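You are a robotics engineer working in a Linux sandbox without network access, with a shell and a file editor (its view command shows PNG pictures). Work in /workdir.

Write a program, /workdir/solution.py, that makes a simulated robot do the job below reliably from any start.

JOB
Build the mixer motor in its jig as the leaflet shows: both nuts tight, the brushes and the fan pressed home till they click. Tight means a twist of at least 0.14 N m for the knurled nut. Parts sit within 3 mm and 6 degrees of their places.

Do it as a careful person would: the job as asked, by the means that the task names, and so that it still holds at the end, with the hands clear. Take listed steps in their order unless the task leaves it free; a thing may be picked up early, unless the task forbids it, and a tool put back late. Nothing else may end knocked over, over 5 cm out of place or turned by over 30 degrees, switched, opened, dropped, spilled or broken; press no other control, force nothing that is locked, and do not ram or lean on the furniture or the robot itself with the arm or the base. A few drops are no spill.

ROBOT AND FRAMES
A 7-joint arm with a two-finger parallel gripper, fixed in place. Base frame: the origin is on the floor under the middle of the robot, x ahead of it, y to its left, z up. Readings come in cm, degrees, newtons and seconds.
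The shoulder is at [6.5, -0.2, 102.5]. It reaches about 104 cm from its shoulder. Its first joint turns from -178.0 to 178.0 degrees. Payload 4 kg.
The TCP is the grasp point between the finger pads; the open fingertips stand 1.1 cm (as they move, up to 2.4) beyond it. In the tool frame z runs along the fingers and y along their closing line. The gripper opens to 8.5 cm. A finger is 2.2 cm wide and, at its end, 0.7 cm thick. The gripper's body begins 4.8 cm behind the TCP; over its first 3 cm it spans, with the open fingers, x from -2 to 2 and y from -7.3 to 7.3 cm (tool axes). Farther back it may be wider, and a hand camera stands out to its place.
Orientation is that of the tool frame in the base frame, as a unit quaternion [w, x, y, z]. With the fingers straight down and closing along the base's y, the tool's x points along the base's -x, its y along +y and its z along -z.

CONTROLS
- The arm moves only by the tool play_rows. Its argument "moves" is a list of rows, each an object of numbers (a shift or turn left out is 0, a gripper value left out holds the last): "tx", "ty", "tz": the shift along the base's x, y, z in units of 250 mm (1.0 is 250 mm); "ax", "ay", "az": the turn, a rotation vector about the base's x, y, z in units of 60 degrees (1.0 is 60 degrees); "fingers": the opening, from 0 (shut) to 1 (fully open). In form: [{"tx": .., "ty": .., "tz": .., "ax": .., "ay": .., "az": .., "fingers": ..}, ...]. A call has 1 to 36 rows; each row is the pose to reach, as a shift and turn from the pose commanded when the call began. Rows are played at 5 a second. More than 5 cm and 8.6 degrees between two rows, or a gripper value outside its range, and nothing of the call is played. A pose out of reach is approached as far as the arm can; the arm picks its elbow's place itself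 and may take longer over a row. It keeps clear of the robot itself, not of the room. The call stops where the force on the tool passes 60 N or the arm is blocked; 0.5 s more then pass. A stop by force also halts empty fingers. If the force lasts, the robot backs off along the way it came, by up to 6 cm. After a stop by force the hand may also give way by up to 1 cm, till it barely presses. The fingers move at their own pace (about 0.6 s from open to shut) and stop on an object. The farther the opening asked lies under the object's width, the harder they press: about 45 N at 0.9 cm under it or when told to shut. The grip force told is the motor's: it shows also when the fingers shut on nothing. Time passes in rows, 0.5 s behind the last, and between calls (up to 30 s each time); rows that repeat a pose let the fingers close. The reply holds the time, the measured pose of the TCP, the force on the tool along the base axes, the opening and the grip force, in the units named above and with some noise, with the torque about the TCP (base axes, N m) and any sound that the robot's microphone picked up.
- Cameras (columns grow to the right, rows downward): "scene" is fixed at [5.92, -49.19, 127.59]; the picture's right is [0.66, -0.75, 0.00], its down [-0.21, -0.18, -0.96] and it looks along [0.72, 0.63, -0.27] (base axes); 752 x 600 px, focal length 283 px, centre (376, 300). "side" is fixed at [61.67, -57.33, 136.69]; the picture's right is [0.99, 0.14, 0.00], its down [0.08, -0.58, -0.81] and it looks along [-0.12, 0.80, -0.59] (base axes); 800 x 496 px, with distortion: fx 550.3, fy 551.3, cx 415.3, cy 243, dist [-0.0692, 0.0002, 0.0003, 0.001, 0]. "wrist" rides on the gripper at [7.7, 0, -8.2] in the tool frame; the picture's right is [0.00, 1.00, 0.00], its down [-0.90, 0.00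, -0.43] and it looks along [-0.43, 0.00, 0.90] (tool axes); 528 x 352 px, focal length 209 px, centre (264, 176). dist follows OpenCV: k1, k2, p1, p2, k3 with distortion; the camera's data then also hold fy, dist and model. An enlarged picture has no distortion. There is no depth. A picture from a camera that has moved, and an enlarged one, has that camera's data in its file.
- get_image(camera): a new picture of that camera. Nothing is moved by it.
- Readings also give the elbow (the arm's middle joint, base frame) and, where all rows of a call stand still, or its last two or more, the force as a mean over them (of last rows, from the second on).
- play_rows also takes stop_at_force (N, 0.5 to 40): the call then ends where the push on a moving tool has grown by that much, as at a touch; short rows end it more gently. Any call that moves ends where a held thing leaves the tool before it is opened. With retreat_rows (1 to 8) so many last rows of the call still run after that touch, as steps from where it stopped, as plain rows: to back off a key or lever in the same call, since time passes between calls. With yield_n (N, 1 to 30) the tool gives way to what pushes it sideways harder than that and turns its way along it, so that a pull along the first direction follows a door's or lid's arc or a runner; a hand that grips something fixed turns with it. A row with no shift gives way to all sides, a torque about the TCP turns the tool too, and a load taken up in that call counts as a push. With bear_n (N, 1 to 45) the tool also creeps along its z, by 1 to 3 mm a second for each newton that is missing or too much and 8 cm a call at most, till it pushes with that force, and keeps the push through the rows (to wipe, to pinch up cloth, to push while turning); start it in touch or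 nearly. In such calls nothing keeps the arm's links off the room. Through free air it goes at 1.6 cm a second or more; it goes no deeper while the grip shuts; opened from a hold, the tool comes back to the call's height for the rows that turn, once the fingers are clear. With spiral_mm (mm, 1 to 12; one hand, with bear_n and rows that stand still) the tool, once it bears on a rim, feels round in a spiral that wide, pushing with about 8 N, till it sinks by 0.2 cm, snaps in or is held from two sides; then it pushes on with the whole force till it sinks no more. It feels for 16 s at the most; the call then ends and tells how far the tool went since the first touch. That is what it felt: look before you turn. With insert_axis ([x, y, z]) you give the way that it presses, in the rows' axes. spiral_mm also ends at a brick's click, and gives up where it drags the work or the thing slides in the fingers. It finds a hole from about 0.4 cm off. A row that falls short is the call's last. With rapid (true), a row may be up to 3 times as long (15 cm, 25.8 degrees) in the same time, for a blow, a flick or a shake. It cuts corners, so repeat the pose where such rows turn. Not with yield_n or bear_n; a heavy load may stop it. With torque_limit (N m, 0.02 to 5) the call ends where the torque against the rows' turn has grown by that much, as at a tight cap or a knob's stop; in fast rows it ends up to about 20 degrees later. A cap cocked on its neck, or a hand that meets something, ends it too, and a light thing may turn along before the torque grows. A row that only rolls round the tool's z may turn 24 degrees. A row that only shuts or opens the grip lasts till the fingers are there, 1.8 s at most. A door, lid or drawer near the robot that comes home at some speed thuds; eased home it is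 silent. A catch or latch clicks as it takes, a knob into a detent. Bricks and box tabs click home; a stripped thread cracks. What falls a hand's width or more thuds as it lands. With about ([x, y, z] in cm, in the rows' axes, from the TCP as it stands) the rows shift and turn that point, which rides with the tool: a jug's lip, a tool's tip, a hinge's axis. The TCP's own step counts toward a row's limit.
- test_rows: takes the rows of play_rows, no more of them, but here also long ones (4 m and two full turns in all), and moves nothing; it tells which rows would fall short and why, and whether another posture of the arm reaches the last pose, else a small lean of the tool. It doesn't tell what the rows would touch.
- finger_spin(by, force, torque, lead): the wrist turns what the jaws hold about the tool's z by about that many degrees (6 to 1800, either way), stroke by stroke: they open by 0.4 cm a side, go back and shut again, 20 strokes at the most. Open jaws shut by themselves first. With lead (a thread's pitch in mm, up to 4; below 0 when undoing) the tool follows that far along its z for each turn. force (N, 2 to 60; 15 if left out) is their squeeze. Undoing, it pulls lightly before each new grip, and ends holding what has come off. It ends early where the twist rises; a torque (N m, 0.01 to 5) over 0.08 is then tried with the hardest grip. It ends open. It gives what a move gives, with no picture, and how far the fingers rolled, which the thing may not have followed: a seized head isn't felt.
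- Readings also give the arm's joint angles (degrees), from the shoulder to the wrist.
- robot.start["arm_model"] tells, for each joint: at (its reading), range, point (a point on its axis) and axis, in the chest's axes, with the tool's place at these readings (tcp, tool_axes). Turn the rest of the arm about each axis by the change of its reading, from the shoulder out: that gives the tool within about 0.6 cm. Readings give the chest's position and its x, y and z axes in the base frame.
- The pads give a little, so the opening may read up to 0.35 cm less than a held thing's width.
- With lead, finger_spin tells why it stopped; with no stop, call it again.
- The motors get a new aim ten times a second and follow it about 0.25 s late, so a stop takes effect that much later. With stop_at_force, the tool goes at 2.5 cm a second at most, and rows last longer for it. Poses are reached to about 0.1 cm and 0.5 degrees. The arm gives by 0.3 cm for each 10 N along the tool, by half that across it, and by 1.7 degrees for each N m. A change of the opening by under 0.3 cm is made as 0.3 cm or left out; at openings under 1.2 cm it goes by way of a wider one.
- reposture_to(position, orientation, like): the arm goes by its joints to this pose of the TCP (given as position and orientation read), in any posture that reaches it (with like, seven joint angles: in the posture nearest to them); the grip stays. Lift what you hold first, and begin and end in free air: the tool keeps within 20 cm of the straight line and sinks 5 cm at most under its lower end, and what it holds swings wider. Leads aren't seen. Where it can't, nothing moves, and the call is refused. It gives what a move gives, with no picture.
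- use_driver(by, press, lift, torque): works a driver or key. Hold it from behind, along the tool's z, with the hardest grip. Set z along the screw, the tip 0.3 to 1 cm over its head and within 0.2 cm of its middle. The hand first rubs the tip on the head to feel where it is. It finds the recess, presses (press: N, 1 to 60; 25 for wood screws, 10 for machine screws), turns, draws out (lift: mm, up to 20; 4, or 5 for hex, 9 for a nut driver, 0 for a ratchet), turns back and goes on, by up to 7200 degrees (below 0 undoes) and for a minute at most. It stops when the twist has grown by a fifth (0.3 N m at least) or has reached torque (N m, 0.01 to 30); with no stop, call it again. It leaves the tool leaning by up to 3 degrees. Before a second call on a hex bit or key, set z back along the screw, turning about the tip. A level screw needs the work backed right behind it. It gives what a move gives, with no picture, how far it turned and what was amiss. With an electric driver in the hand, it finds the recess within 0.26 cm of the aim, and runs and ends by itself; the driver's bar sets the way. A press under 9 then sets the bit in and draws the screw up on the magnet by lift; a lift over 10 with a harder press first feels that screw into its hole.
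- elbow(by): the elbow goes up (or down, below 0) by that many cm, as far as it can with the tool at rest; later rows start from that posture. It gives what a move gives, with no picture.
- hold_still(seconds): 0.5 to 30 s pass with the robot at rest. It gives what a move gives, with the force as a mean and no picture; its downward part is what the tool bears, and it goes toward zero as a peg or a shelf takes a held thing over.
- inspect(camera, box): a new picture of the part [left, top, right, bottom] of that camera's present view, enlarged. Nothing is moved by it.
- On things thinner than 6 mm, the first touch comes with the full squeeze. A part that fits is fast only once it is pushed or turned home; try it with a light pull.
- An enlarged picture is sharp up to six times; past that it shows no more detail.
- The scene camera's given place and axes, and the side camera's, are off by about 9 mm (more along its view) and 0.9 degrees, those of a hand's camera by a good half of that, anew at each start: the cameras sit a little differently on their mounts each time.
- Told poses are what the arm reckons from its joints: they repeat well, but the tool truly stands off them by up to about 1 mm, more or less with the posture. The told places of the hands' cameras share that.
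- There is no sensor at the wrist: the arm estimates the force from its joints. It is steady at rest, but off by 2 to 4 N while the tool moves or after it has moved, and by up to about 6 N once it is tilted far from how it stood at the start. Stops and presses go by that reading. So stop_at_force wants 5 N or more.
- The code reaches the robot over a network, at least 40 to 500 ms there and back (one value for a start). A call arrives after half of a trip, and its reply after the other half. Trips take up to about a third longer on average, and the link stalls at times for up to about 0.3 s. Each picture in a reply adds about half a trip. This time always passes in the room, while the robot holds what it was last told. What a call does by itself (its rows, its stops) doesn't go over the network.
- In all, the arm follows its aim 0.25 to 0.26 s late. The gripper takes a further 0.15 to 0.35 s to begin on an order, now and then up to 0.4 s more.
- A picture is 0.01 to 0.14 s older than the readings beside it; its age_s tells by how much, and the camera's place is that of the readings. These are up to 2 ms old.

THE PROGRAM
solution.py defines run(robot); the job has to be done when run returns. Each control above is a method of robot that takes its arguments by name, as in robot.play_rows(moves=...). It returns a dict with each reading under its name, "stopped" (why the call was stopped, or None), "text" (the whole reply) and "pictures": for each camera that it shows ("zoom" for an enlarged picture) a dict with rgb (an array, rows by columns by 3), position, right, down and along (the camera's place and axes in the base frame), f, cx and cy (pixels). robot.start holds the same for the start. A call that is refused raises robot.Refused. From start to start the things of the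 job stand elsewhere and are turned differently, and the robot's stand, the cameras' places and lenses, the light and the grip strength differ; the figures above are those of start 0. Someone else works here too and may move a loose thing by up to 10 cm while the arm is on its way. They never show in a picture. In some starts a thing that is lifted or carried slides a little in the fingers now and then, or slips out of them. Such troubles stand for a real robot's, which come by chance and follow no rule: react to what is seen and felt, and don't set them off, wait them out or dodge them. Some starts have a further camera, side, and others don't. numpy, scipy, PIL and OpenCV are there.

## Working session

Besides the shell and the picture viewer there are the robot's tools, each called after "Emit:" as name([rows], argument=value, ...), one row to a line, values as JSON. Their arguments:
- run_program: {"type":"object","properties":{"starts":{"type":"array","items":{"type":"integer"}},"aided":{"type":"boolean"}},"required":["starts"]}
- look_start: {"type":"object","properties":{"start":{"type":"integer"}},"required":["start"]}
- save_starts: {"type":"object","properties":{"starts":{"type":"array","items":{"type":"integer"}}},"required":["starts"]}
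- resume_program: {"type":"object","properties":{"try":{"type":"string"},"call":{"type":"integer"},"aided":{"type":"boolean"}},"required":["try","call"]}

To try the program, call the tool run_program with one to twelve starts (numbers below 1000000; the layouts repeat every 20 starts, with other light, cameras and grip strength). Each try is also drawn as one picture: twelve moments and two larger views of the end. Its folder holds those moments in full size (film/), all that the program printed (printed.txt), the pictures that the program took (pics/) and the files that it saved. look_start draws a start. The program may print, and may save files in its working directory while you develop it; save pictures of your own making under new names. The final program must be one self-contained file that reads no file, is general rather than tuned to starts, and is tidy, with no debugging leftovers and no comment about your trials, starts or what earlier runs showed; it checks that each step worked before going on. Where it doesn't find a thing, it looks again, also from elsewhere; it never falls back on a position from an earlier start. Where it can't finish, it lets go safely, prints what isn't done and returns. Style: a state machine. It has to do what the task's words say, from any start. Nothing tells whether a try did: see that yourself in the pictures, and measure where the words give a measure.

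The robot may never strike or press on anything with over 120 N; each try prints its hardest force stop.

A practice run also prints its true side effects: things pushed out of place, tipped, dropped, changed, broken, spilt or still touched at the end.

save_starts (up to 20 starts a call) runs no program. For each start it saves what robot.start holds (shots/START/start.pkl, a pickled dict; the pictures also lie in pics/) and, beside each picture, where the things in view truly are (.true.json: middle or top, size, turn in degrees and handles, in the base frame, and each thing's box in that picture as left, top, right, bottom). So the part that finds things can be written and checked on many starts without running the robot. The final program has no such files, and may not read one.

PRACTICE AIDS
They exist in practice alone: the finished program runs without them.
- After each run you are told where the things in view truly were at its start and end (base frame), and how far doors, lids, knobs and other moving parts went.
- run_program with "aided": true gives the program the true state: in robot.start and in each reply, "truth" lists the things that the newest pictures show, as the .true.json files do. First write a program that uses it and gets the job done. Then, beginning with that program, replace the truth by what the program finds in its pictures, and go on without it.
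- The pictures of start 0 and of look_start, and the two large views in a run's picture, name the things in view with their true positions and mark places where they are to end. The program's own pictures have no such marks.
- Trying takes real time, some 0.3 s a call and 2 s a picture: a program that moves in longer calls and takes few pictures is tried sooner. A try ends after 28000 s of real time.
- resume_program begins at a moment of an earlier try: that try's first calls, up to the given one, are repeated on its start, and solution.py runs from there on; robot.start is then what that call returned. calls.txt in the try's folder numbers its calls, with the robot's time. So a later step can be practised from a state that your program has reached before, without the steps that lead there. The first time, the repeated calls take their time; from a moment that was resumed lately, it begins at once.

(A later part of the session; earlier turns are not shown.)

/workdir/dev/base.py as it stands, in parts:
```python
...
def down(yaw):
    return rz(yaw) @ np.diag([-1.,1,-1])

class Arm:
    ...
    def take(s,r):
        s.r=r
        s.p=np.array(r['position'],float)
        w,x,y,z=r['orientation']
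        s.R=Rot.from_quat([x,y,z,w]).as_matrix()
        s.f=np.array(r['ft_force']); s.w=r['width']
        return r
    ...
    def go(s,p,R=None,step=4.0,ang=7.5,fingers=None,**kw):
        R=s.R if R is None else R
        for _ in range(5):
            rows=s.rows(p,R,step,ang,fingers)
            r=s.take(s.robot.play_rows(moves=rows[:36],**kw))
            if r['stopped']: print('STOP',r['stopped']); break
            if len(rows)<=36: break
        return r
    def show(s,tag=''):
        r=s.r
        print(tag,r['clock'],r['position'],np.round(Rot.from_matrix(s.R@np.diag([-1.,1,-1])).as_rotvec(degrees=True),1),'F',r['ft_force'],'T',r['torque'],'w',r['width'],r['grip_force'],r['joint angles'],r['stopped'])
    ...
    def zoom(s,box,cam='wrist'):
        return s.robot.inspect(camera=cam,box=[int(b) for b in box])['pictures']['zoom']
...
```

View /tmp/m1.png

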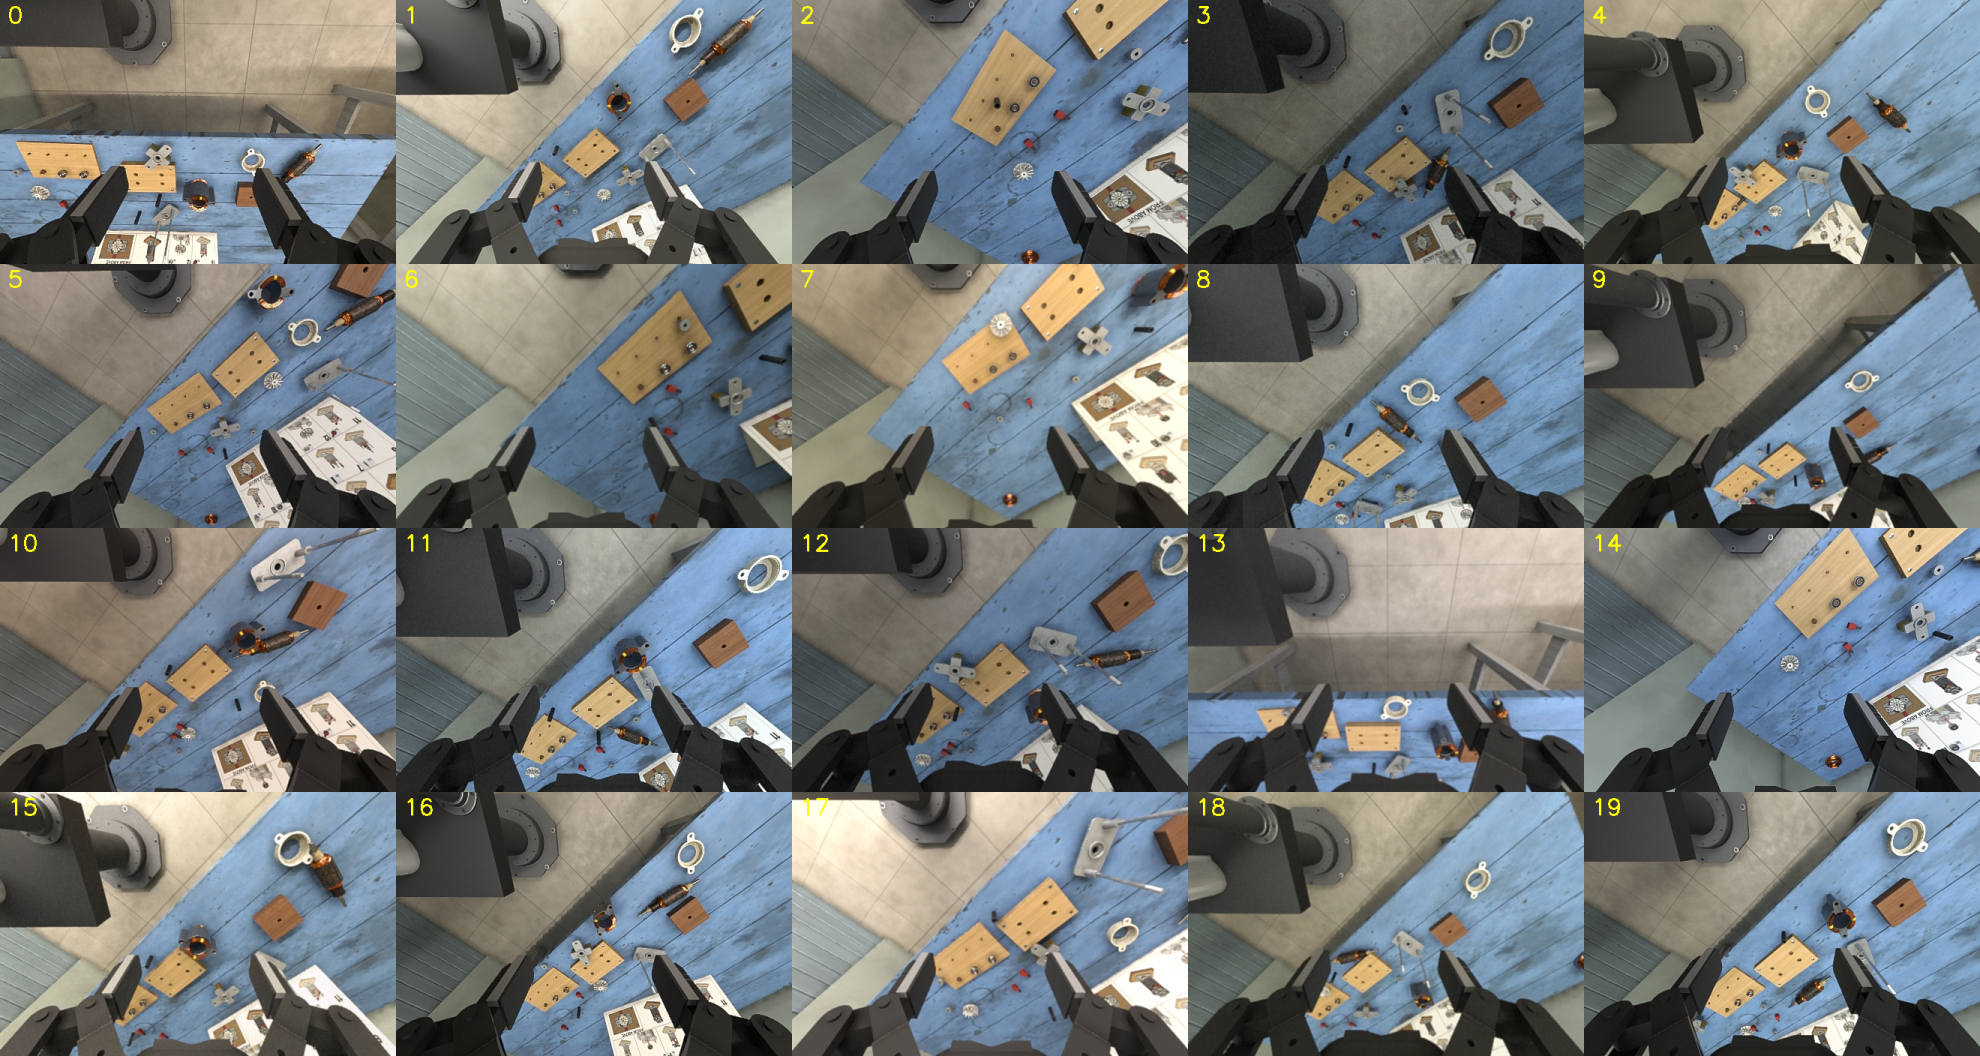

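```bash
cd /workdir; mkdir -p src; cat > src/10_geometry.py <<'EOF'
import math

import cv2
import numpy as np
from scipy.optimize import least_squares
from scipy.spatial import cKDTree
from scipy.spatial.transform import Rotation

X, Y, Z = np.eye(3)


# ---------------------------------------------------------------- geometry
# Lengths are in cm and angles in degrees; a pose is a 4 x 4 matrix.

def unit(v):
    v = np.asarray(v, float)
    return v / np.linalg.norm(v)


def turn(axis, angle):
    return Rotation.from_rotvec(unit(axis) * angle, degrees=True).as_matrix()


def rotvec(matrix):
    return Rotation.from_matrix(matrix[:3, :3]).as_rotvec(degrees=True)


def pose(position=(0, 0, 0), rotation=np.eye(3)):
    result = np.eye(4)
    result[:3, :3], result[:3, 3] = rotation, position
    return result


def shift(x=0.0, y=0.0, z=0.0):
    return pose((x, y, z))


def spin(axis, angle):
    return pose(rotation=turn(axis, angle))


def twist(six):
    """The pose for a shift (first three numbers) and a rotation vector (last three)."""
    return pose(six[:3], Rotation.from_rotvec(six[3:], degrees=True).as_matrix())


def inv(p):
    return pose(-p[:3, :3].T @ p[:3, 3], p[:3, :3].T)


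def carry(p, points):
    return np.asarray(points, float) @ p[:3, :3].T + p[:3, 3]


def wrap(angle, period=360):
    return (angle + period / 2) % period - period / 2


def heading(v):
    return math.degrees(math.atan2(v[1], v[0]))


def between(a, b):
    return math.degrees(math.acos(np.clip(unit(a) @ unit(b), -1, 1)))


def swing(a, b):
    """The smallest rotation that takes direction a to direction b."""
    axis = np.cross(a, b)
    return turn(axis, between(a, b)) if np.linalg.norm(axis) > 1e-9 else np.eye(3)


def blend(a, b, share):
    rotation = Rotation.from_rotvec(rotvec(b @ inv(a)) * share, degrees=True).as_matrix()
    return pose(a[:3, 3] + (b[:3, 3] - a[:3, 3]) * share, rotation @ a[:3, :3])


def apart(a, b):
    return float(np.linalg.norm(a[:3, 3] - b[:3, 3]))


def tool_down(yaw):
    """Fingers straight down, the hand camera standing out toward this heading."""
    return turn(Z, yaw) @ np.diag([1.0, -1.0, -1.0])


class Prism:
    """A rectangle with rounded corners, raised from z0 to z1 while it widens by `flare`."""

    def __init__(self, length, width, radius, z0, z1, at=(0, 0), angle=0, flare=0.0, cut=False):
        self.half, self.radius = np.array([length, width]) / 2, radius
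        self.z0, self.z1, self.flare, self.cut = z0, z1, flare, cut
        self.at, self.axes = np.array(at, float), turn(Z, angle)[:2, :2]

    def covers(self, points):
        q = np.abs((points[..., :2] - self.at) @ self.axes) - self.half + self.radius
        qx, qy = q[..., 0], q[..., 1]
        gap = np.hypot(np.maximum(qx, 0), np.maximum(qy, 0)) + np.minimum(np.maximum(qx, qy), 0)
        t = (points[..., 2] - self.z0) / (self.z1 - self.z0)
        return (t >= 0) & (t <= 1) & (gap < self.radius + self.flare * t)

    def outline(self, step):
        """Points round the foot, and their outward normals."""
        core, points, normals = self.half - self.radius, [], []
        corners = np.array([(1, 1), (-1, 1), (-1, -1), (1, -1), (1, 1)]) * core
        for i in range(4):
            count = math.ceil(self.radius * math.pi / 2 / step)
            for a in (i + (np.arange(count) + 0.5) / count) * math.pi / 2:
                normals.append((math.cos(a), math.sin(a)))
                points.append(corners[i] + self.radius * np.array(normals[-1]))
            side = (math.cos((i + 1) * math.pi / 2), math.sin((i + 1) * math.pi / 2))
            count = round(np.linalg.norm(corners[i + 1] - corners[i]) / step)
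            for t in (np.arange(count) + 0.5) / max(count, 1):
                normals.append(side)
                points.append(corners[i] * (1 - t) + corners[i + 1] * t + self.radius * np.array(side))
        return np.array(points) @ self.axes.T + self.at, np.array(normals) @ self.axes.T


def disc(diameter, z0, z1, at=(0, 0), top=None, cut=False):
    flare = 0.0 if top is None else (top - diameter) / 2
    return Prism(diameter, diameter, diameter / 2, z0, z1, at, flare=flare, cut=cut)


def hole(diameter, z0, z1, at=(0, 0), top=None):
    return disc(diameter, z0, z1, at, top, cut=True)


class Solid:
    """Prisms added and cut in order; it knows its creases, its skin and what it hides."""
    CELL = 0.05

    def __init__(self, prisms, step=0.15):
        self.prisms, self.step = prisms, step
        rims = [np.c_[p + n * prism.flare * t, np.full(len(p), z)]
                for prism in prisms if not prism.cut for p, n in [prism.outline(0.1)]
                for t, z in ((0, prism.z0), (1, prism.z1))]
        self.low, self.high = np.vstack(rims).min(0), np.vstack(rims).max(0)
        self.middle = (self.low + self.high) / 2
        self.size = np.linalg.norm(self.high - self.low) / 2
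        self.cell = max(self.CELL, (np.prod(self.high - self.low) / 3e6) ** (1 / 3))
        axes = [np.arange(a + self.cell / 2, b, self.cell) for a, b in zip(self.low, self.high)]
        plane = np.stack(np.meshgrid(axes[0], axes[1], [0.0], indexing="ij"), -1)[:, :, 0]
        self.grid = np.stack([self.covers(plane + Z * z, z) for z in axes[2]], -1)
        self.creases = self.find_creases()
        self.walls = [(prism, *prism.outline(min(0.05, prism.radius / 3)))
                      for prism in prisms if prism.z1 - prism.z0 > 0.25 and not prism.cut]
        self.skin = self.find_skin()

    def covers(self, points, level=None):
        inside = np.zeros(points.shape[:-1], bool)
        for prism in self.prisms:
            if level is None or prism.z0 <= level <= prism.z1:
                part = prism.covers(points)
                inside = inside & ~part if prism.cut else inside | part
        return inside

    def find_creases(self):
        """Rim points at which the surface folds: their places, tangents and outward directions."""
        angles = (np.arange(24) + 0.5) * math.pi / 12
        found = []
        for prism in self.prisms:
            p, n = prism.outline(self.step)
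            n3 = np.c_[n, np.zeros(len(n))]
            ring = np.cos(angles)[:, None, None] * n3 + np.sin(angles)[:, None, None] * Z
            for t, z in ((0, prism.z0), (1, prism.z1)):
                points = np.c_[p + n * prism.flare * t, np.full(len(p), z)]
                inside = self.covers(points + 0.015 * ring)
                share = inside.mean(0)
                keep = (share > 0.1) & (share < 0.9) & (np.abs(share - 0.5) > 0.07)
                outward = (ring * ~inside[..., None]).sum(0)[keep]
                outward /= np.linalg.norm(outward, axis=1, keepdims=True)
                found.append(np.hstack([points[keep], np.cross(Z, n3[keep]), outward]))
        found = np.vstack(found)
        twins = cKDTree(found[:, :3]).query_pairs(self.step / 4, output_type="ndarray")
        return np.delete(found, twins[:, 1], 0)

    def find_skin(self, step=0.3):
        padded = np.pad(self.grid, 1)
        core = padded.copy()
        for axis in range(3):
            core &= np.roll(padded, 1, axis) & np.roll(padded, -1, axis)
        points = (np.argwhere(padded & ~core) - 0.5) * self.cell + self.low
        cells = np.floor(points / step).astype(int) @ np.array([1, 1 << 10, 1 << 20])
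        points = points[np.argsort(-np.linalg.norm(points - self.middle, axis=1), kind="stable")]
        cells = np.floor(points / step).astype(int) @ np.array([1, 1 << 10, 1 << 20])
        return points[np.unique(cells, return_index=True)[1]]

    def contours(self, eye):
        """The creases and the walls' outlines, as seen from this point in the solid's frame."""
        found = [self.creases]
        for prism, p, n in self.walls:
            height = prism.z1 - prism.z0
            facing = ((eye[:2] - p) * n).sum(1) - prism.flare / height * (eye[2] - prism.z0)
            count = math.ceil(height / self.step)
            t = ((np.arange(count) + 0.5) / count)[:, None]
            for i in np.flatnonzero(facing * np.roll(facing, 1) < 0):
                share = facing[i] / (facing[i] - facing[i - 1])
                outward = np.r_[unit(n[i] + (n[i - 1] - n[i]) * share), 0]
                run = outward * prism.flare + Z * height
                points = np.r_[p[i] + (p[i - 1] - p[i]) * share, prism.z0] + t * run
                found.append(np.hstack([points, np.tile(np.r_[unit(run), outward], (count, 1))]))
        lines = np.vstack(found[1:] + [np.zeros((0, 9))])
        bare = self.covers(lines[:, :3] - 0.03 * lines[:, 6:]) & ~self.covers(lines[:, :3] + 0.03 * lines[:, 6:])
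        return np.vstack([self.creases, lines[bare]])

    def hides(self, points, eye):
        """Which points the solid hides from the eye (all in the solid's frame)."""
        rays = eye - points
        length = np.linalg.norm(rays, axis=1)
        rays /= length[:, None]
        enter, leave = ray_span(points, rays, self.low, self.high)
        enter, leave = np.maximum(enter, 0), np.minimum(leave, length)
        hidden, crossing = np.zeros(len(points), bool), np.flatnonzero(enter < leave)
        if len(crossing):
            t = np.arange(0, (leave - enter)[crossing].max(), 2 * self.cell, dtype=np.float32)
            first = (points + rays * enter[:, None] - self.low)[crossing] / self.cell
            cells = (first.astype(np.float32)[:, None]
                     + (rays[crossing] / self.cell).astype(np.float32)[:, None] * t[:, None]).astype(np.int32)
            cells = np.clip(cells, 0, np.array(self.grid.shape) - 1)
            solid = self.grid[cells[..., 0], cells[..., 1], cells[..., 2]]
            hidden[crossing] = (solid & (t < (leave - enter)[crossing, None])).any(1)
        return hidden


def ray_span(origins, rays, low, high):
    """Where rays enter and leave a box."""
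    rays = np.where(np.abs(rays) < 1e-9, 1e-9, rays)
    a, b = (low - origins) / rays, (high - origins) / rays
    return np.minimum(a, b).max(-1), np.maximum(a, b).min(-1)
EOF
cat > dev/e1.py <<'EOF'
def run(robot):
    a=Arm(robot)
    a.go([49,25,100],down(-30)); a.show()
    for i in range(6):
        z=a.zoom([200,100,330,190]); print(z['position'],z['along'],z['right'],z['age_s'])
        a.take(robot.hold_still(seconds=0.5)); print(a.r['position'],a.r['orientation'],a.r['ft_force'],a.r['torque'])
    import time
    def rep(p,R,like):
        q=Rot.from_matrix(R).as_quat()
        a.take(robot.reposture_to(position=[float(x) for x in p],orientation=[float(q[3]),float(q[0]),float(q[1]),float(q[2])],like=like)); a.show('rep'); 
    rep([49,25,100],down(180),[30,25,0,85,0,70,-30]); print(a.r['text'])
    for i in range(3): a.take(robot.hold_still(seconds=0.5)); a.show()
    # repeatability of small corrections
    for k in range(6):
        a.go([49,25,100],down(180)); a.show('corr')
    for k in range(4):
        a.take(robot.play_rows(moves=[{'tx':0.0008}])); a.show('0.2mm')
    for k in range(4):
        a.take(robot.play_rows(moves=[{'tx':0.0}])); a.show('zero')
    for k in range(3):
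        a.take(robot.play_rows(moves=[{'tz':-0.04}])); a.show('1cm')
    for yaw in (120,60,120,180,240,300):
        a.go([49,25,100],down(yaw),ang=8); a.show('spin')
    for p in ([60,-10,100],[30,60,100],[75,30,90],[49,25,100]):
        a.go(p,down(200)); a.show('mv')
    # touch the table
    a.go([70,-18,80],down(180),fingers=2.5); a.show()
    a.go([70,-18,75.2]); a.show()
    a.go([70,-18,73],step=0.1,stop_at_force=5); a.show('touch'); print(a.r['text'])
    a.take(robot.hold_still(seconds=0.5)); a.show()
    for k in range(3):
        a.take(robot.play_rows(moves=[{'tz':-0.008}])); a.show('2mm')
    a.take(robot.play_rows(moves=[{'tz':0.0}])); a.show('zero')
    for k in range(5):
        a.take(robot.play_rows(moves=[{'tz':0.008}])); a.show('up2mm')
    a.take(robot.play_rows(moves=[{}]*8,bear_n=10)); a.show('bear'); print(a.r['text'])
    a.take(robot.play_rows(moves=[{}]*2)); a.show('after')
    a.go([70,-18,85]); a.show()
EOF
cat dev/base.py dev/e1.py > solution.py
```

```text
(no output)
```

Emit:
run_program(starts=[0])

```text
start 0: the program ran to its end; ended at 87 s after 60 calls; force stops 0; side effects: none; picture: runs/007_start0/film.png
truly, at the start (base frame, cm): lower bracket middle [65.4, 28.6, 80.3], turned -40.0 degrees; sealed bearing middle [48.6, 6.5, 73.7], turned -92.0 degrees; mixer armature middle [45.2, 65.8, 73.8], turned 61.0 degrees; air baffle middle [43.6, 53.8, 72.8], turned 18.0 degrees; field coil middle [53.5, 39.3, 75.6], turned -100.0 degrees; upper bracket middle [41.6, 28.5, 73.7], turned -44.0 degrees; sealed bearing middle [48.4, 0.5, 73.7], turned -92.0 degrees; spacer sleeve middle [65.8, 19.4, 74.1], turned -167.0 degrees; spacer sleeve middle [57.8, 27.0, 74.1], turned -179.0 degrees; knurled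 nut middle [77.9, -7.8, 72.8], turned -47.0 degrees; carbon brush middle [65.5, 6.0, 72.7], turned -93.0 degrees; knurled nut middle [48.3, -12.9, 72.8], turned 24.0 degrees; carbon brush middle [62.4, -4.5, 72.7], turned -75.0 degrees; cooling fan middle [57.1, -10.6, 72.8], turned 50.0 degrees; drilled block middle [55.8, 55.0, 73.2], turned -90.0 degrees
truly, at the end (base frame, cm): lower bracket middle [65.4, 28.6, 80.3], turned -40.0 degrees; sealed bearing middle [48.6, 6.5, 73.7], turned -92.0 degrees; mixer armature middle [45.2, 65.8, 73.8], turned 61.0 degrees; air baffle middle [43.6, 53.8, 72.8], turned 18.0 degrees; field coil middle [53.5, 39.3, 75.6], turned -100.0 degrees; upper bracket middle [41.6, 28.5, 73.7], turned -44.0 degrees; sealed bearing middle [48.4, 0.5, 73.7], turned -92.0 degrees; spacer sleeve middle [65.8, 19.4, 74.1], turned -167.0 degrees; spacer sleeve middle [57.8, 27.0, 74.1], turned -179.0 degrees; knurled nut middle [77.9, -7.8, 72.8], turned -47.0 degrees; carbon brush middle [65.5, 6.0, 72.7], turned -93.0 degrees; knurled nut middle [48.3, -12.9, 72.8], turned 24.0 degrees; carbon brush middle [62.4, -4.5, 72.7], turned -75.0 degrees; cooling fan middle [57.1, -10.6, 72.8], turned 50.0 degrees; salvaged wire skein middle [96.8, -32.0, 72.8], turned -90.0 degrees; parts board middle [44.9, 0.6, 73.0], turned -92.0 degrees
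 row's line, as far along as the tool got
 74.0 [70.02, -17.95, 74.46] [  0.   -0.2 179.9] F [-0.4, 0.3, 0.2] T [-0.05, -0.36, 0.3] w 2.45 0.0 [-16.1, 66.0, -0.7, 50.8, 0.6, 63.1, 15.4] None
2mm 74.9 [70.02, -17.96, 74.46] [  0.   -0.2 179.9] F [-1.4, 0.7, 3.1] T [-0.06, -0.29, 0.31] w 2.45 0.1 [-16.1, 66.1, -0.7, 50.7, 0.6, 63.2, 15.4] None
2mm 75.8 [70.02, -17.96, 74.46] [  0.   -0.2 179.9] F [-3.1, 0.9, 6.2] T [-0.03, -0.29, 0.32] w 2.45 0.0 [-16.1, 66.1, -0.7, 50.7, 0.6, 63.2, 15.4] None
2mm 76.7 [70.02, -17.96, 74.46] [  0.   -0.2 179.9] F [-4.3, 1.4, 9.1] T [-0.04, -0.24, 0.32] w 2.45 0.2 [-16.1, 66.1, -0.7, 50.7, 0.6, 63.2, 15.4] None
zero 77.5 [70.02, -17.96, 74.46] [  0.   -0.2 179.9] F [-4.3, 1.5, 9.1] T [-0.04, -0.26, 0.32] w 2.45 0.2 [-16.1, 66.1, -0.7, 50.6, 0.6, 63.3, 15.4] None
up2mm 78.4 [70.02, -17.96, 74.46] [  0.   -0.2 179.9] F [-3.1, 0.9, 6.4] T [-0.01, -0.31, 0.31] w 2.45 0.1 [-16.1, 66.1, -0.7, 50.7, 0.6, 63.3, 15.4] None
up2mm 79.2 [70.02, -17.96, 74.46] [  0.   -0.2 179.9] F [-1.7, 0.5, 3.5] T [-0.03, -0.33, 0.31] w 2.45 0.1 [-16.1, 66.1, -0.7, 50.7, 0.6, 63.2, 15.4] None
up2mm 80.1 [70.02, -17.96, 74.46] [  0.   -0.2 179.9] F [-0.4, 0.2, 0.8] T [-0.03, -0.39, 0.32] w 2.45 0.0 [-16.1, 66.1, -0.7, 50.7, 0.6, 63.2, 15.4] None
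up2mm 81.0 [70.01, -17.97, 74.7] [ -0.2  -0.2 179.9] F [0.4, -1.0, 0.2] T [0.13, -0.26, 0.11] w 2.45 0.0 [-16.1, 65.8, -0.7, 50.9, 0.6, 63.3, 15.4] None
up2mm 81.8 [69.99, -17.99, 74.84] [  0.   -0.2 179.9] F [-0.2, -0.9, 0.5] T [0.17, -0.41, 0.15] w 2.45 0.1 [-16.1, 65.7, -0.7, 50.9, 0.6, 63.4, 15.4] None
bear 84.1 [70.01, -17.98, 74.46] [  0.   -0.2 179.9] F [-4.3, 0.6, 10.0] T [0.17, -0.12, 0.26] w 2.48 0.6 [-16.1, 66.1, -0.7, 50.7, 0.6, 63.2, 15.4] None
clock: 84.1
position: [70.01, -17.98, 74.46]
orientation: [-0.001, 1.0, -0.001, 0.0]
ft_force: [-4.3, 0.6, 10.0]
mean force: [-3.39, 0.33, 7.95]
torque: [0.17, -0.12, 0.26]
width: 2.48
grip_force: 0.6
joint angles: [-16.1, 66.1, -0.7, 50.7, 0.6, 63.2, 15.4]
elbow: [42.79, -11.19, 119.52]
joints allow a turn about the tool's z of: [210.0, -180.0]
chest position: [-0.02, 0.02, 102.47]
chest axes: [[1.0, 0.0, 0.0003], [0.0, 1.0, -0.0001], [-0.0003, 0.0001, 1.0]]
after 85.3 [70.01, -17.98, 74.46] [  0.   -0.2 179.9] F [-4.5, 0.7, 10.1] T [0.15, -0.15, 0.26] w 2.48 0.4 [-16.1, 66.1, -0.7, 50.7, 0.6, 63.2, 15.4] None
 86.7 [70.02, -17.97, 84.29] [ -0.2   0.  179.9] F [-2.0, -1.5, 1.6] T [0.24, -0.73, 0.05] w 2.45 0.1 [-16.1, 59.4, -0.7, 46.5, 0.6, 74.0, 15.4] None
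```

```bash
cd /workdir; head -76 runs/007_start0/printed.txt | cut -c1-210 | grep -v -E "^(chest|clock|width|grip_f|elbow|torque|orient|joint)"
```

```text
 2.2 [49.02, 25.02, 100.01] [ -0.2   0.1 -30.1] F [-0.4, -2.7, 2.3] T [0.23, -0.5, -0.04] w 8.52 0.1 [37.4, 28.0, 11.7, 78.4, -5.5, 74.5, 124.5] None
[ 42.46  28.84 108.25] [ 0.3715 -0.2191 -0.9022] [ 0.5005  0.8657 -0.0041] 0.043
[49.01, 25.03, 100.02] [0.0, 0.259, 0.966, -0.003] [-0.4, -3.2, 1.8] [0.29, -0.48, -0.02]
[ 42.46  28.82 108.24] [ 0.3723 -0.2189 -0.9019] [ 0.4998  0.8662 -0.0039] 0.037
[49.01, 25.03, 100.02] [0.0, 0.259, 0.966, -0.003] [-0.5, -3.0, 1.9] [0.26, -0.49, -0.02]
[ 42.46  28.82 108.24] [ 0.3723 -0.219  -0.9019] [ 0.4998  0.8661 -0.0039] 0.042
[49.01, 25.03, 100.02] [0.0, 0.259, 0.966, -0.003] [-0.5, -3.1, 2.1] [0.27, -0.5, -0.01]
[ 42.46  28.82 108.24] [ 0.3723 -0.2189 -0.9019] [ 0.4998  0.8662 -0.0039] 0.027
[49.01, 25.03, 100.02] [0.0, 0.259, 0.966, -0.003] [-0.3, -3.1, 1.8] [0.27, -0.46, -0.02]
[ 42.46  28.82 108.24] [ 0.3723 -0.2189 -0.9019] [ 0.4998  0.8662 -0.004 ] 0.021
[49.01, 25.03, 100.02] [0.0, 0.259, 0.966, -0.003] [-0.4, -3.1, 2.0] [0.28, -0.48, -0.02]
[ 42.46  28.82 108.24] [ 0.3723 -0.2189 -0.9019] [ 0.4998  0.8661 -0.0039] 0.026
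[49.01, 25.03, 100.02] [0.0, 0.259, 0.966, -0.003] [-0.2, -3.1, 1.8] [0.27, -0.44, -0.01]
rep 19.2 [48.97, 24.99, 99.98] [  -0.4    0.2 -179.8] F [-1.2, -0.9, -1.5] T [0.0, -0.57, 0.06] w 8.52 0.0 [30.8, 27.7, 1.5, 78.6, -0.9, 73.8, -29.0] None
position: [48.97, 24.99, 99.98]
ft_force: [-1.2, -0.9, -1.5]
 20.4 [48.97, 24.99, 99.97] [  -0.4    0.2 -179.8] F [-1.2, -1.0, -1.6] T [0.0, -0.58, 0.05] w 8.52 0.0 [30.8, 27.7, 1.5, 78.6, -0.9, 73.8, -29.0] None
 21.5 [48.97, 24.98, 99.97] [  -0.4    0.2 -179.8] F [-1.4, -1.1, -1.4] T [0.03, -0.61, 0.06] w 8.52 0.0 [30.8, 27.7, 1.5, 78.6, -0.9, 73.8, -29.0] None
 22.7 [48.97, 24.98, 99.97] [  -0.4    0.2 -179.8] F [-1.3, -1.0, -1.5] T [0.0, -0.59, 0.06] w 8.52 0.1 [30.8, 27.7, 1.5, 78.6, -0.9, 73.8, -29.0] None
corr 23.5 [49.05, 25.07, 100.1] [ -0.4   0.4 179.7] F [-2.0, -1.0, -0.2] T [0.11, -0.81, -0.01] w 8.52 0.1 [31.3, 27.7, 1.7, 78.3, -0.5, 73.9, -29.9] None
corr 24.4 [48.99, 24.99, 99.98] [  -0.4    0.2 -179.8] F [-2.2, -1.6, 0.8] T [0.1, -0.74, 0.02] w 8.52 0.0 [30.8, 27.7, 1.5, 78.6, -0.9, 73.8, -29.0] None
corr 25.3 [49.0, 24.97, 99.96] [ -0.4   0.4 179.7] F [-0.9, -3.0, 1.3] T [0.32, -0.5, 0.17] w 8.52 0.0 [31.2, 27.6, 1.7, 78.7, -0.5, 73.6, -29.9] None
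corr 26.2 [48.97, 24.99, 100.0] [  -0.4    0.2 -179.8] F [-0.5, -2.8, 1.1] T [0.18, -0.46, 0.23] w 8.52 0.1 [30.8, 27.7, 1.5, 78.6, -0.9, 73.8, -29.0] None
corr 27.0 [48.97, 24.99, 100.0] [  -0.4    0.2 -179.8] F [-0.4, -2.7, 1.1] T [0.17, -0.44, 0.24] w 8.52 0.0 [30.8, 27.7, 1.5, 78.6, -0.9, 73.8, -29.0] None
corr 27.9 [49.03, 25.05, 99.99] [ -0.7  -0.2 179.7] F [-1.4, -2.1, 0.7] T [0.22, -0.48, 0.19] w 8.52 0.0 [31.2, 27.4, 1.7, 79.1, -0.6, 73.0, -29.8] None
0.2mm 28.8 [49.03, 25.05, 99.99] [ -0.7  -0.2 179.7] F [-1.5, -2.1, 0.7] T [0.22, -0.49, 0.18] w 8.52 0.1 [31.2, 27.3, 1.7, 79.1, -0.6, 73.0, -29.8] None
0.2mm 29.6 [49.03, 25.05, 99.99] [ -0.7  -0.2 179.7] F [-1.4, -2.1, 0.6] T [0.22, -0.48, 0.19] w 8.52 0.2 [31.2, 27.3, 1.7, 79.1, -0.6, 73.0, -29.8] None
0.2mm 30.5 [49.09, 24.95, 100.0] [ -0.9  -0.2 179.7] F [-1.7, -1.8, 0.7] T [0.14, -0.59, 0.15] w 8.52 0.0 [31.1, 27.4, 1.7, 79.1, -0.6, 73.1, -29.7] None
0.2mm 31.4 [49.09, 24.95, 99.99] [ -0.7  -0.2 179.7] F [-1.5, -1.6, 0.8] T [0.12, -0.56, 0.14] w 8.52 0.0 [31.1, 27.4, 1.7, 79.1, -0.6, 73.1, -29.7] None
zero 32.2 [49.09, 24.95, 99.99] [ -0.7  -0.2 179.7] F [-1.6, -1.7, 0.6] T [0.14, -0.58, 0.16] w 8.52 0.1 [31.1, 27.4, 1.7, 79.1, -0.6, 73.1, -29.7] None
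zero 33.1 [49.09, 24.95, 99.99] [ -0.7  -0.2 179.7] F [-1.7, -1.6, 0.7] T [0.13, -0.6, 0.14] w 8.52 0.1 [31.1, 27.4, 1.7, 79.1, -0.6, 73.1, -29.7] None
zero 34.0 [49.09, 24.95, 99.99] [ -0.7  -0.2 179.7] F [-1.5, -1.7, 0.8] T [0.15, -0.57, 0.15] w 8.52 0.0 [31.1, 27.4, 1.7, 79.1, -0.6, 73.1, -29.7] None
zero 34.8 [49.09, 24.95, 99.99] [ -0.7  -0.2 179.7] F [-1.5, -1.8, 0.8] T [0.15, -0.57, 0.16] w 8.52 0.0 [31.1, 27.4, 1.7, 79.1, -0.6, 73.1, -29.7] None
1cm 35.7 [49.17, 24.99, 98.94] [ -0.7  -0.2 179.7] F [-1.2, -2.5, 0.5] T [0.27, -0.36, 0.21] w 8.52 0.1 [31.1, 27.9, 1.7, 80.1, -0.6, 71.5, -29.7] None
1cm 36.6 [49.17, 25.01, 97.93] [ -0.7  -0.2 179.7] F [-1.0, -1.5, 0.6] T [0.27, -0.45, 0.2] w 8.52 0.1 [31.1, 28.4, 1.6, 81.3, -0.6, 69.8, -29.7] None
1cm 37.4 [49.15, 24.99, 97.0] [ -0.7  -0.2 179.7] F [-1.1, -1.0, 1.3] T [0.12, -0.55, 0.18] w 8.52 0.1 [31.1, 28.8, 1.6, 82.4, -0.6, 68.3, -29.7] None
spin 39.8 [48.95, 25.03, 99.98] [  0.    0.4 120.3] F [-0.1, -2.6, 0.7] T [0.23, -0.32, 0.16] w 8.52 0.0 [39.5, 28.1, 15.3, 78.6, -7.3, 74.6, -83.9] None
spin 42.1 [49.04, 25.05, 99.96] [-0.2 -0.2 60. ] F [-1.7, -2.4, -1.6] T [0.26, -0.74, 0.02] w 8.52 0.0 [47.9, 29.0, 29.0, 79.5, -13.8, 74.8, -138.5] None
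spin 44.4 [48.97, 24.97, 100.11] [  0.    0.  119.9] F [-1.1, -2.3, 0.5] T [0.35, -0.48, 0.12] w 8.52 0.0 [39.2, 27.7, 14.8, 78.9, -7.1, 74.3, -84.2] None
spin 46.6 [49.01, 24.96, 99.91] [   0.2   -0.4 -179.8] F [-1.4, -2.5, -0.9] T [0.37, -0.5, 0.01] w 8.52 0.0 [30.8, 27.7, 1.0, 78.7, -0.2, 73.6, -29.6] None
spin 48.9 [48.99, 24.99, 100.03] [-0.000e+00 -1.000e-01 -1.202e+02] F [-0.5, -2.5, 0.9] T [0.34, -0.4, 0.11] w 8.52 0.0 [22.3, 28.4, -12.7, 78.1, 6.4, 74.1, 24.5] None
spin 51.2 [49.03, 24.98, 99.94] [ -0.2  -0.1 -59.8] F [-0.4, -1.3, 0.0] T [0.12, -0.41, 0.14] w 8.52 0.1 [14.1, 30.5, -26.9, 77.7, 13.9, 75.1, 78.8] None
mv 54.6 [59.98, -9.98, 100.09] [   0.2    0.3 -160.3] F [-2.4, -2.5, -0.1] T [0.37, -0.45, 0.27] w 8.52 0.1 [-10.6, 34.8, 0.2, 66.1, -0.3, 79.1, 30.5] None
mv 59.3 [29.97, 60.03, 99.96] [  -0.    -0.2 -160.2] F [-0.8, -3.5, 0.4] T [0.48, -0.45, 0.11] w 8.52 0.0 [66.3, 52.8, -7.4, 32.2, 6.0, 95.3, -50.4] None
mv 62.8 [67.65, 34.7, 91.56] [  -0.   -0. -160.] F [-2.3, -1.0, 0.4] T [0.24, -0.65, 0.21] w 8.52 0.0 [29.2, 73.8, -5.8, 1.1, 5.8, 105.1, -9.4] None
mv 65.6 [49.01, 25.02, 100.06] [   0.2   -0.2 -160. ] F [1.1, -2.2, -0.9] T [0.54, -0.18, 0.19] w 8.52 0.0 [24.5, 28.2, -9.1, 78.2, 4.6, 73.9, -13.8] None
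 68.9 [70.01, -18.0, 79.92] [  -0.     0.2 -179.5] F [-0.5, -2.0, 0.5] T [0.24, -0.6, 0.1] w 2.45 0.2 [-16.2, 62.1, -0.9, 49.0, 0.7, 68.9, 15.9] None
 69.9 [70.03, -17.97, 75.25] [  0.    0.  179.9] F [1.4, -1.1, 0.2] T [0.18, -0.22, -0.11] w 2.45 0.1 [-16.1, 65.4, -0.7, 50.7, 0.6, 63.9, 15.4] None
STOP stopped in row 11: the force on the tool changed by as much as was asked; the commanded pose now lies on the row's line, as far along as the tool got
touch 72.9 [70.0, -17.95, 74.46] [  0.   -0.2 179.9] F [-0.5, 0.3, 0.8] T [-0.04, -0.34, 0.32] w 2.45 0.1 [-16.1, 66.0, -0.7, 50.8, 0.6, 63.2, 15.4] stopped in row 11: the force on the tool changed by as much a
position: [70.0, -17.95, 74.46]
ft_force: [-0.5, 0.3, 0.8]
stopped in row 11: the force on the tool changed by as much as was asked; the commanded pose now lies on the row's line, as far along as the tool got
 74.0 [70.02, -17.95, 74.46] [  0.   -0.2 179.9] F [-0.4, 0.3, 0.2] T [-0.05, -0.36, 0.3] w 2.45 0.0 [-16.1, 66.0, -0.7, 50.8, 0.6, 63.1, 15.4] None
2mm 74.9 [70.02, -17.96, 74.46] [  0.   -0.2 179.9] F [-1.4, 0.7, 3.1] T [-0.06, -0.29, 0.31] w 2.45 0.1 [-16.1, 66.1, -0.7, 50.7, 0.6, 63.2, 15.4] None
2mm 75.8 [70.02, -17.96, 74.46] [  0.   -0.2 179.9] F [-3.1, 0.9, 6.2] T [-0.03, -0.29, 0.32] w 2.45 0.0 [-16.1, 66.1, -0.7, 50.7, 0.6, 63.2, 15.4] None
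2mm 76.7 [70.02, -17.96, 74.46] [  0.   -0.2 179.9] F [-4.3, 1.4, 9.1] T [-0.04, -0.24, 0.32] w 2.45 0.2 [-16.1, 66.1, -0.7, 50.7, 0.6, 63.2, 15.4] None
```

```bash
cd /workdir; cat > src/30_vision.py <<'EOF'


# ---------------------------------------------------------------- fitting solids to pictures

class View:
    """A picture of the hand camera, with the pose and opening that the hand had."""

    def __init__(self, picture, tool, opening, eye):
        self.rgb = np.ascontiguousarray(picture["rgb"][..., :3])
        self.f, self.centre = picture["f"], np.array([picture["cx"], picture["cy"]]) - 0.5
        self.tool, self.opening, self.eye = tool, opening, eye
        self.size = np.array(self.rgb.shape[1::-1])
        self.floor = 0.35 * float(self.rgb.mean()) + 5
        self.blurred = {}

    @property
    def camera(self):
        return self.tool @ self.eye.mount

    def pixels(self, local):
        return local[..., :2] / np.maximum(local[..., 2:], 1e-3) * self.f + self.centre

    def project(self, points):
        return self.pixels(carry(inv(self.camera), points))

    def holds(self, pixels, margin=3):
        return ((pixels > margin) & (pixels < self.size - 1 - margin)).all(-1)

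    def sample(self, pixels, blur):
        if blur not in self.blurred:
            self.blurred[blur] = cv2.GaussianBlur(self.rgb.astype(np.float32), (0, 0), blur)
        grid = pixels.astype(np.float32)
        return cv2.remap(self.blurred[blur], grid[..., 0], grid[..., 1], cv2.INTER_LINEAR,
                         borderMode=cv2.BORDER_REPLICATE)

    def behind_hand(self, points):
        """Which points (in the tool's frame) the fingers may hide."""
        low, high = hand_boxes(self.opening)
        eye = self.eye.mount[:3, 3]
        enter, leave = ray_span(eye, (points - eye)[:, None], low[SEEN_BOXES] - self.eye.doubt,
                                high[SEEN_BOXES] + self.eye.doubt)
        return ((enter < leave) & (enter > 0) & (enter < 1)).any(1)

    def visible(self, solid, placed, others=()):
        """The contour points of a solid that this picture shows."""
        eye = self.camera[:3, 3]
        local_eye = carry(inv(placed), eye)
        edges = solid.contours(local_eye)
        edges = edges[self.holds(self.project(carry(placed, edges[:, :3])))]
        edges = edges[~self.behind_hand(carry(inv(self.tool) @ placed, edges[:, :3]))]
        edges = edges[~solid.hides(edges[:, :3] + 1.5 * solid.cell * edges[:, 6:], local_eye)]
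        for other, at in others:
            lifted = carry(inv(at) @ placed, edges[:, :3] + 0.08 * edges[:, 6:])
            edges = edges[~other.hides(lifted, carry(inv(at), eye))]
        return edges


class Trace:
    """The contour of a solid in one view, and the picture's edges that lie beside it."""

    def __init__(self, view, edges, to_camera, reach):
        self.view, self.edges, self.points = view, edges, edges[:, :3]
        local = carry(to_camera, self.points)
        self.origin = view.pixels(local)
        along = view.pixels(local + 0.01 * edges[:, 3:6] @ to_camera[:3, :3].T) - self.origin
        along /= np.linalg.norm(along, axis=1, keepdims=True) + 1e-12
        self.normal = along[:, ::-1] * (1, -1)
        self.scale = view.f / np.median(local[:, 2])
        step = max(1.0, reach * self.scale / 16)
        count = max(4, math.ceil(reach * self.scale / step))
        self.offsets = np.arange(-count - 2, count + 3) * step
        line = self.origin[:, None] + self.offsets[:, None] * self.normal[:, None]
        blur = round(0.8 * step * 2) / 2
        left, mid, right = (view.sample(line + k * 1.5 * step * along[:, None], blur) for k in (-1, 0, 1))
        mean = (left + mid + right) / 3
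        level = mean[:, 1:-1].mean(-1) + view.floor
        across = np.linalg.norm(mean[:, 2:] - mean[:, :-2], axis=-1) / level
        lengthwise = np.linalg.norm(right - left, axis=-1)[:, 1:-1] / 1.5 / level
        before, here, after = across[:, :-2], across[:, 1:-1], across[:, 2:]
        power = np.maximum(here - lengthwise[:, 1:-1], 0) ** 2
        self.strength = np.where((here > before) & (here >= after), power / (power + 0.06 ** 2), 0)
        bend = np.minimum(before - 2 * here + after, -1e-9)
        self.found = self.offsets[2:-2] + step * np.clip(0.5 * (before - after) / bend, -0.5, 0.5)

    def place(self, to_camera):
        return ((self.view.pixels(carry(to_camera, self.points)) - self.origin) * self.normal).sum(1)

    def match(self, place, spread):
        """For each point the way to its likeliest edge (cm), and that edge's weight."""
        gap = (self.found - place[:, None]) / self.scale
        spread = max(spread, 0.8 / self.scale)
        weight = self.strength * np.exp(-0.5 * (gap / spread) ** 2)
        best = (np.arange(len(gap)), weight.argmax(1))
        return gap[best], weight[best]


def align(sights, sigma, reach, start=None, finest=0.022):
    """Fit parameters with a prior of spread `sigma`, so that solids lie on the edges of pictures.

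    A sight is (view, solid, function from the parameters to the solid's pose, what may hide it).
    Returns the parameters and the share of the contour that found an edge.
    """
    sigma = np.asarray(sigma, float)
    x = np.zeros(len(sigma)) if start is None else np.array(start, float)
    spread, traces = reach / 2, []
    while True:
        traces = []
        for view, solid, placing, others in sights:
            edges = view.visible(solid, placing(x), others)
            if len(edges) > 8:
                traces.append((Trace(view, edges, inv(view.camera) @ placing(x), 2.5 * spread), placing))
        if not traces:
            return x, 0.0
        frames = [inv(trace.view.camera) for trace, _ in traces]
        for _ in range(6):
            rows, gaps, weights = [], [], []
            for (trace, placing), frame in zip(traces, frames):
                place = trace.place(frame @ placing(x))
                gap, weight = trace.match(place, spread)
                rows.append(np.stack([trace.place(frame @ placing(x + d)) - place
                                      for d in np.eye(len(x)) * 1e-3], 1) / (1e-3 * trace.scale))
                gaps.append(gap)
                weights.append(weight)
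            rows, gaps, weights = np.vstack(rows), np.concatenate(gaps), np.concatenate(weights)
            trust = weights / (3 * spread) ** 2
            normal = rows.T @ (rows * trust[:, None]) + np.diag(sigma ** -2)
            x = x + np.linalg.solve(normal, rows.T @ (gaps * trust) - x / sigma ** 2)
        if spread <= finest:
            return x, float(weights.mean())
        spread = max(finest, spread * 0.55)
EOF
cat > src/20_parts.py <<'EOF'


# ---------------------------------------------------------------- the hand

def tip_reach(opening):
    """How far the fingertips stand beyond the TCP."""
    return 1.13 + math.sqrt(5.715 ** 2 - (opening / 2 - 0.55) ** 2) - 4.355


def hand_boxes(opening):
    """The hand as boxes in the tool's frame: their low and high corners."""
    tip, y = tip_reach(opening), opening / 2
    finger = [(1.1, y, y + 0.75, tip - 3.8, tip),
              (0.8, y + 0.7, y + 1.4, tip - 3.8, tip - 0.7),
              (1.4, y + 0.1, y + 2.0, tip - 5.2, tip - 3.7),
              (1.95, y * 0.6, y + 3.2, tip - 7.2, tip - 5.0),
              (1.95, 0.0, 6.4 + y * 0.22, -9.5, tip - 7.0)]
    boxes = [((-x, min(s * a, s * b), z0), (x, max(s * a, s * b), z1)) for x, a, b, z0, z1 in finger for s in (1, -1)]
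    boxes += [((-2.0, -3.8, -8.0), (2.0, 3.8, -4.8))]
    low, high = np.array(boxes).transpose(1, 0, 2)
    return low, high


SEEN_BOXES = slice(0, 11)
EOF
cat > dev/tools.py <<'EOF'
import sys, pickle, glob, json
sys.path.insert(0,'/workdir/dev')
_src=''.join(open(f).read() for f in sorted(glob.glob('/workdir/src/*.py')))
exec(compile(_src,'all_src','exec'),globals())
np.set_printoptions(precision=3,suppress=True,linewidth=200)
M0=pose([7.557,-0.03,-8.234],np.array([[0,1,0],[-0.90265,0,-0.43037],[-0.43037,0,0.90265]]).T)
class E:
    mount=M0.copy(); doubt=0.6
def campose(z):
    return pose(z['position'],Rotation.from_matrix(np.column_stack([z['right'],z['down'],z['along']])).as_matrix())
def mkview(z,eye=E): return View(z,campose(z)@inv(M0),z.get('w',8.5),eye)
def rectify(v,frame,half,res=0.02,grid=1.0):
    hx,hy=half
    xs=np.arange(-hx,hx,res); ys=np.arange(hy,-hy,-res)
    P=np.stack(np.meshgrid(xs,ys,[0.]),-1)[:,:,0]
    px=v.project(carry(frame,P)).astype(np.float32)
    im=cv2.remap(v.rgb,px[...,0],px[...,1],cv2.INTER_CUBIC)
    if grid:
        o=im.copy()
        for g in np.arange(-20,20,grid):
            c=(255,0,0) if abs(g)<1e-6 else (0,255,0)
            cv2.line(o,(int(round((g+hx)/res)),0),(int(round((g+hx)/res)),5000),c,1); cv2.line(o,(0,int(round((hy-g)/res))),(5000,int(round((hy-g)/res))),c,1)
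        im=cv2.addWeighted(im,0.7,o,0.3,0)
    return im
def overlay(v,items,sc=1.0,others=(),crop=False):
    im=cv2.resize(v.rgb,None,fx=sc,fy=sc,interpolation=cv2.INTER_CUBIC)
    for solid,at in items:
        e=v.visible(solid,at,others)
        for u,w in (v.project(carry(at,e[:,:3]))+0.5)*sc-0.5:
            cv2.circle(im,(int(u*16),int(w*16)),10,(0,255,0),-1,cv2.LINE_AA,4)
    return im
def sheet(ims,cols,out='/tmp/m1.png'):
    h=max(i.shape[0] for i in ims); w=max(i.shape[1] for i in ims)
    ims=[np.pad(i,((0,h-i.shape[0]),(0,w-i.shape[1]),(0,0))) for i in ims]
    while len(ims)%cols: ims.append(np.zeros_like(ims[0]))
    cv2.imwrite(out,np.vstack([np.hstack(ims[i:i+cols]) for i in range(0,len(ims),cols)])[...,::-1])
EOF
cat > /tmp/a.py <<'EOF'
exec(open('/workdir/dev/tools.py').read())
D=pickle.load(open('runs/006_start0/views.pkl','rb'))
print([k for k in D if k[0] in('spin','shift','tilt')])
ims=[rectify(mkview(D[k]),pose([49.5,25,73.8],turn(Z,-90)),(9,6),0.03) for k in [('shift',0),('shift',1),('tilt',0),('spin',60)]]
sheet(ims,2)
EOF
python3 /tmp/a.py
```

```text
[('spin', 180), ('spin', 120), ('spin', 60), ('spin', 240), ('spin', 300), ('spin', 350), ('shift', 0), ('shift', 1), ('shift', 2), ('shift', 3), ('shift', 4), ('shift', 5), ('tilt', 0), ('tilt', 1), ('tilt', 2), ('tilt', 3)]
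```

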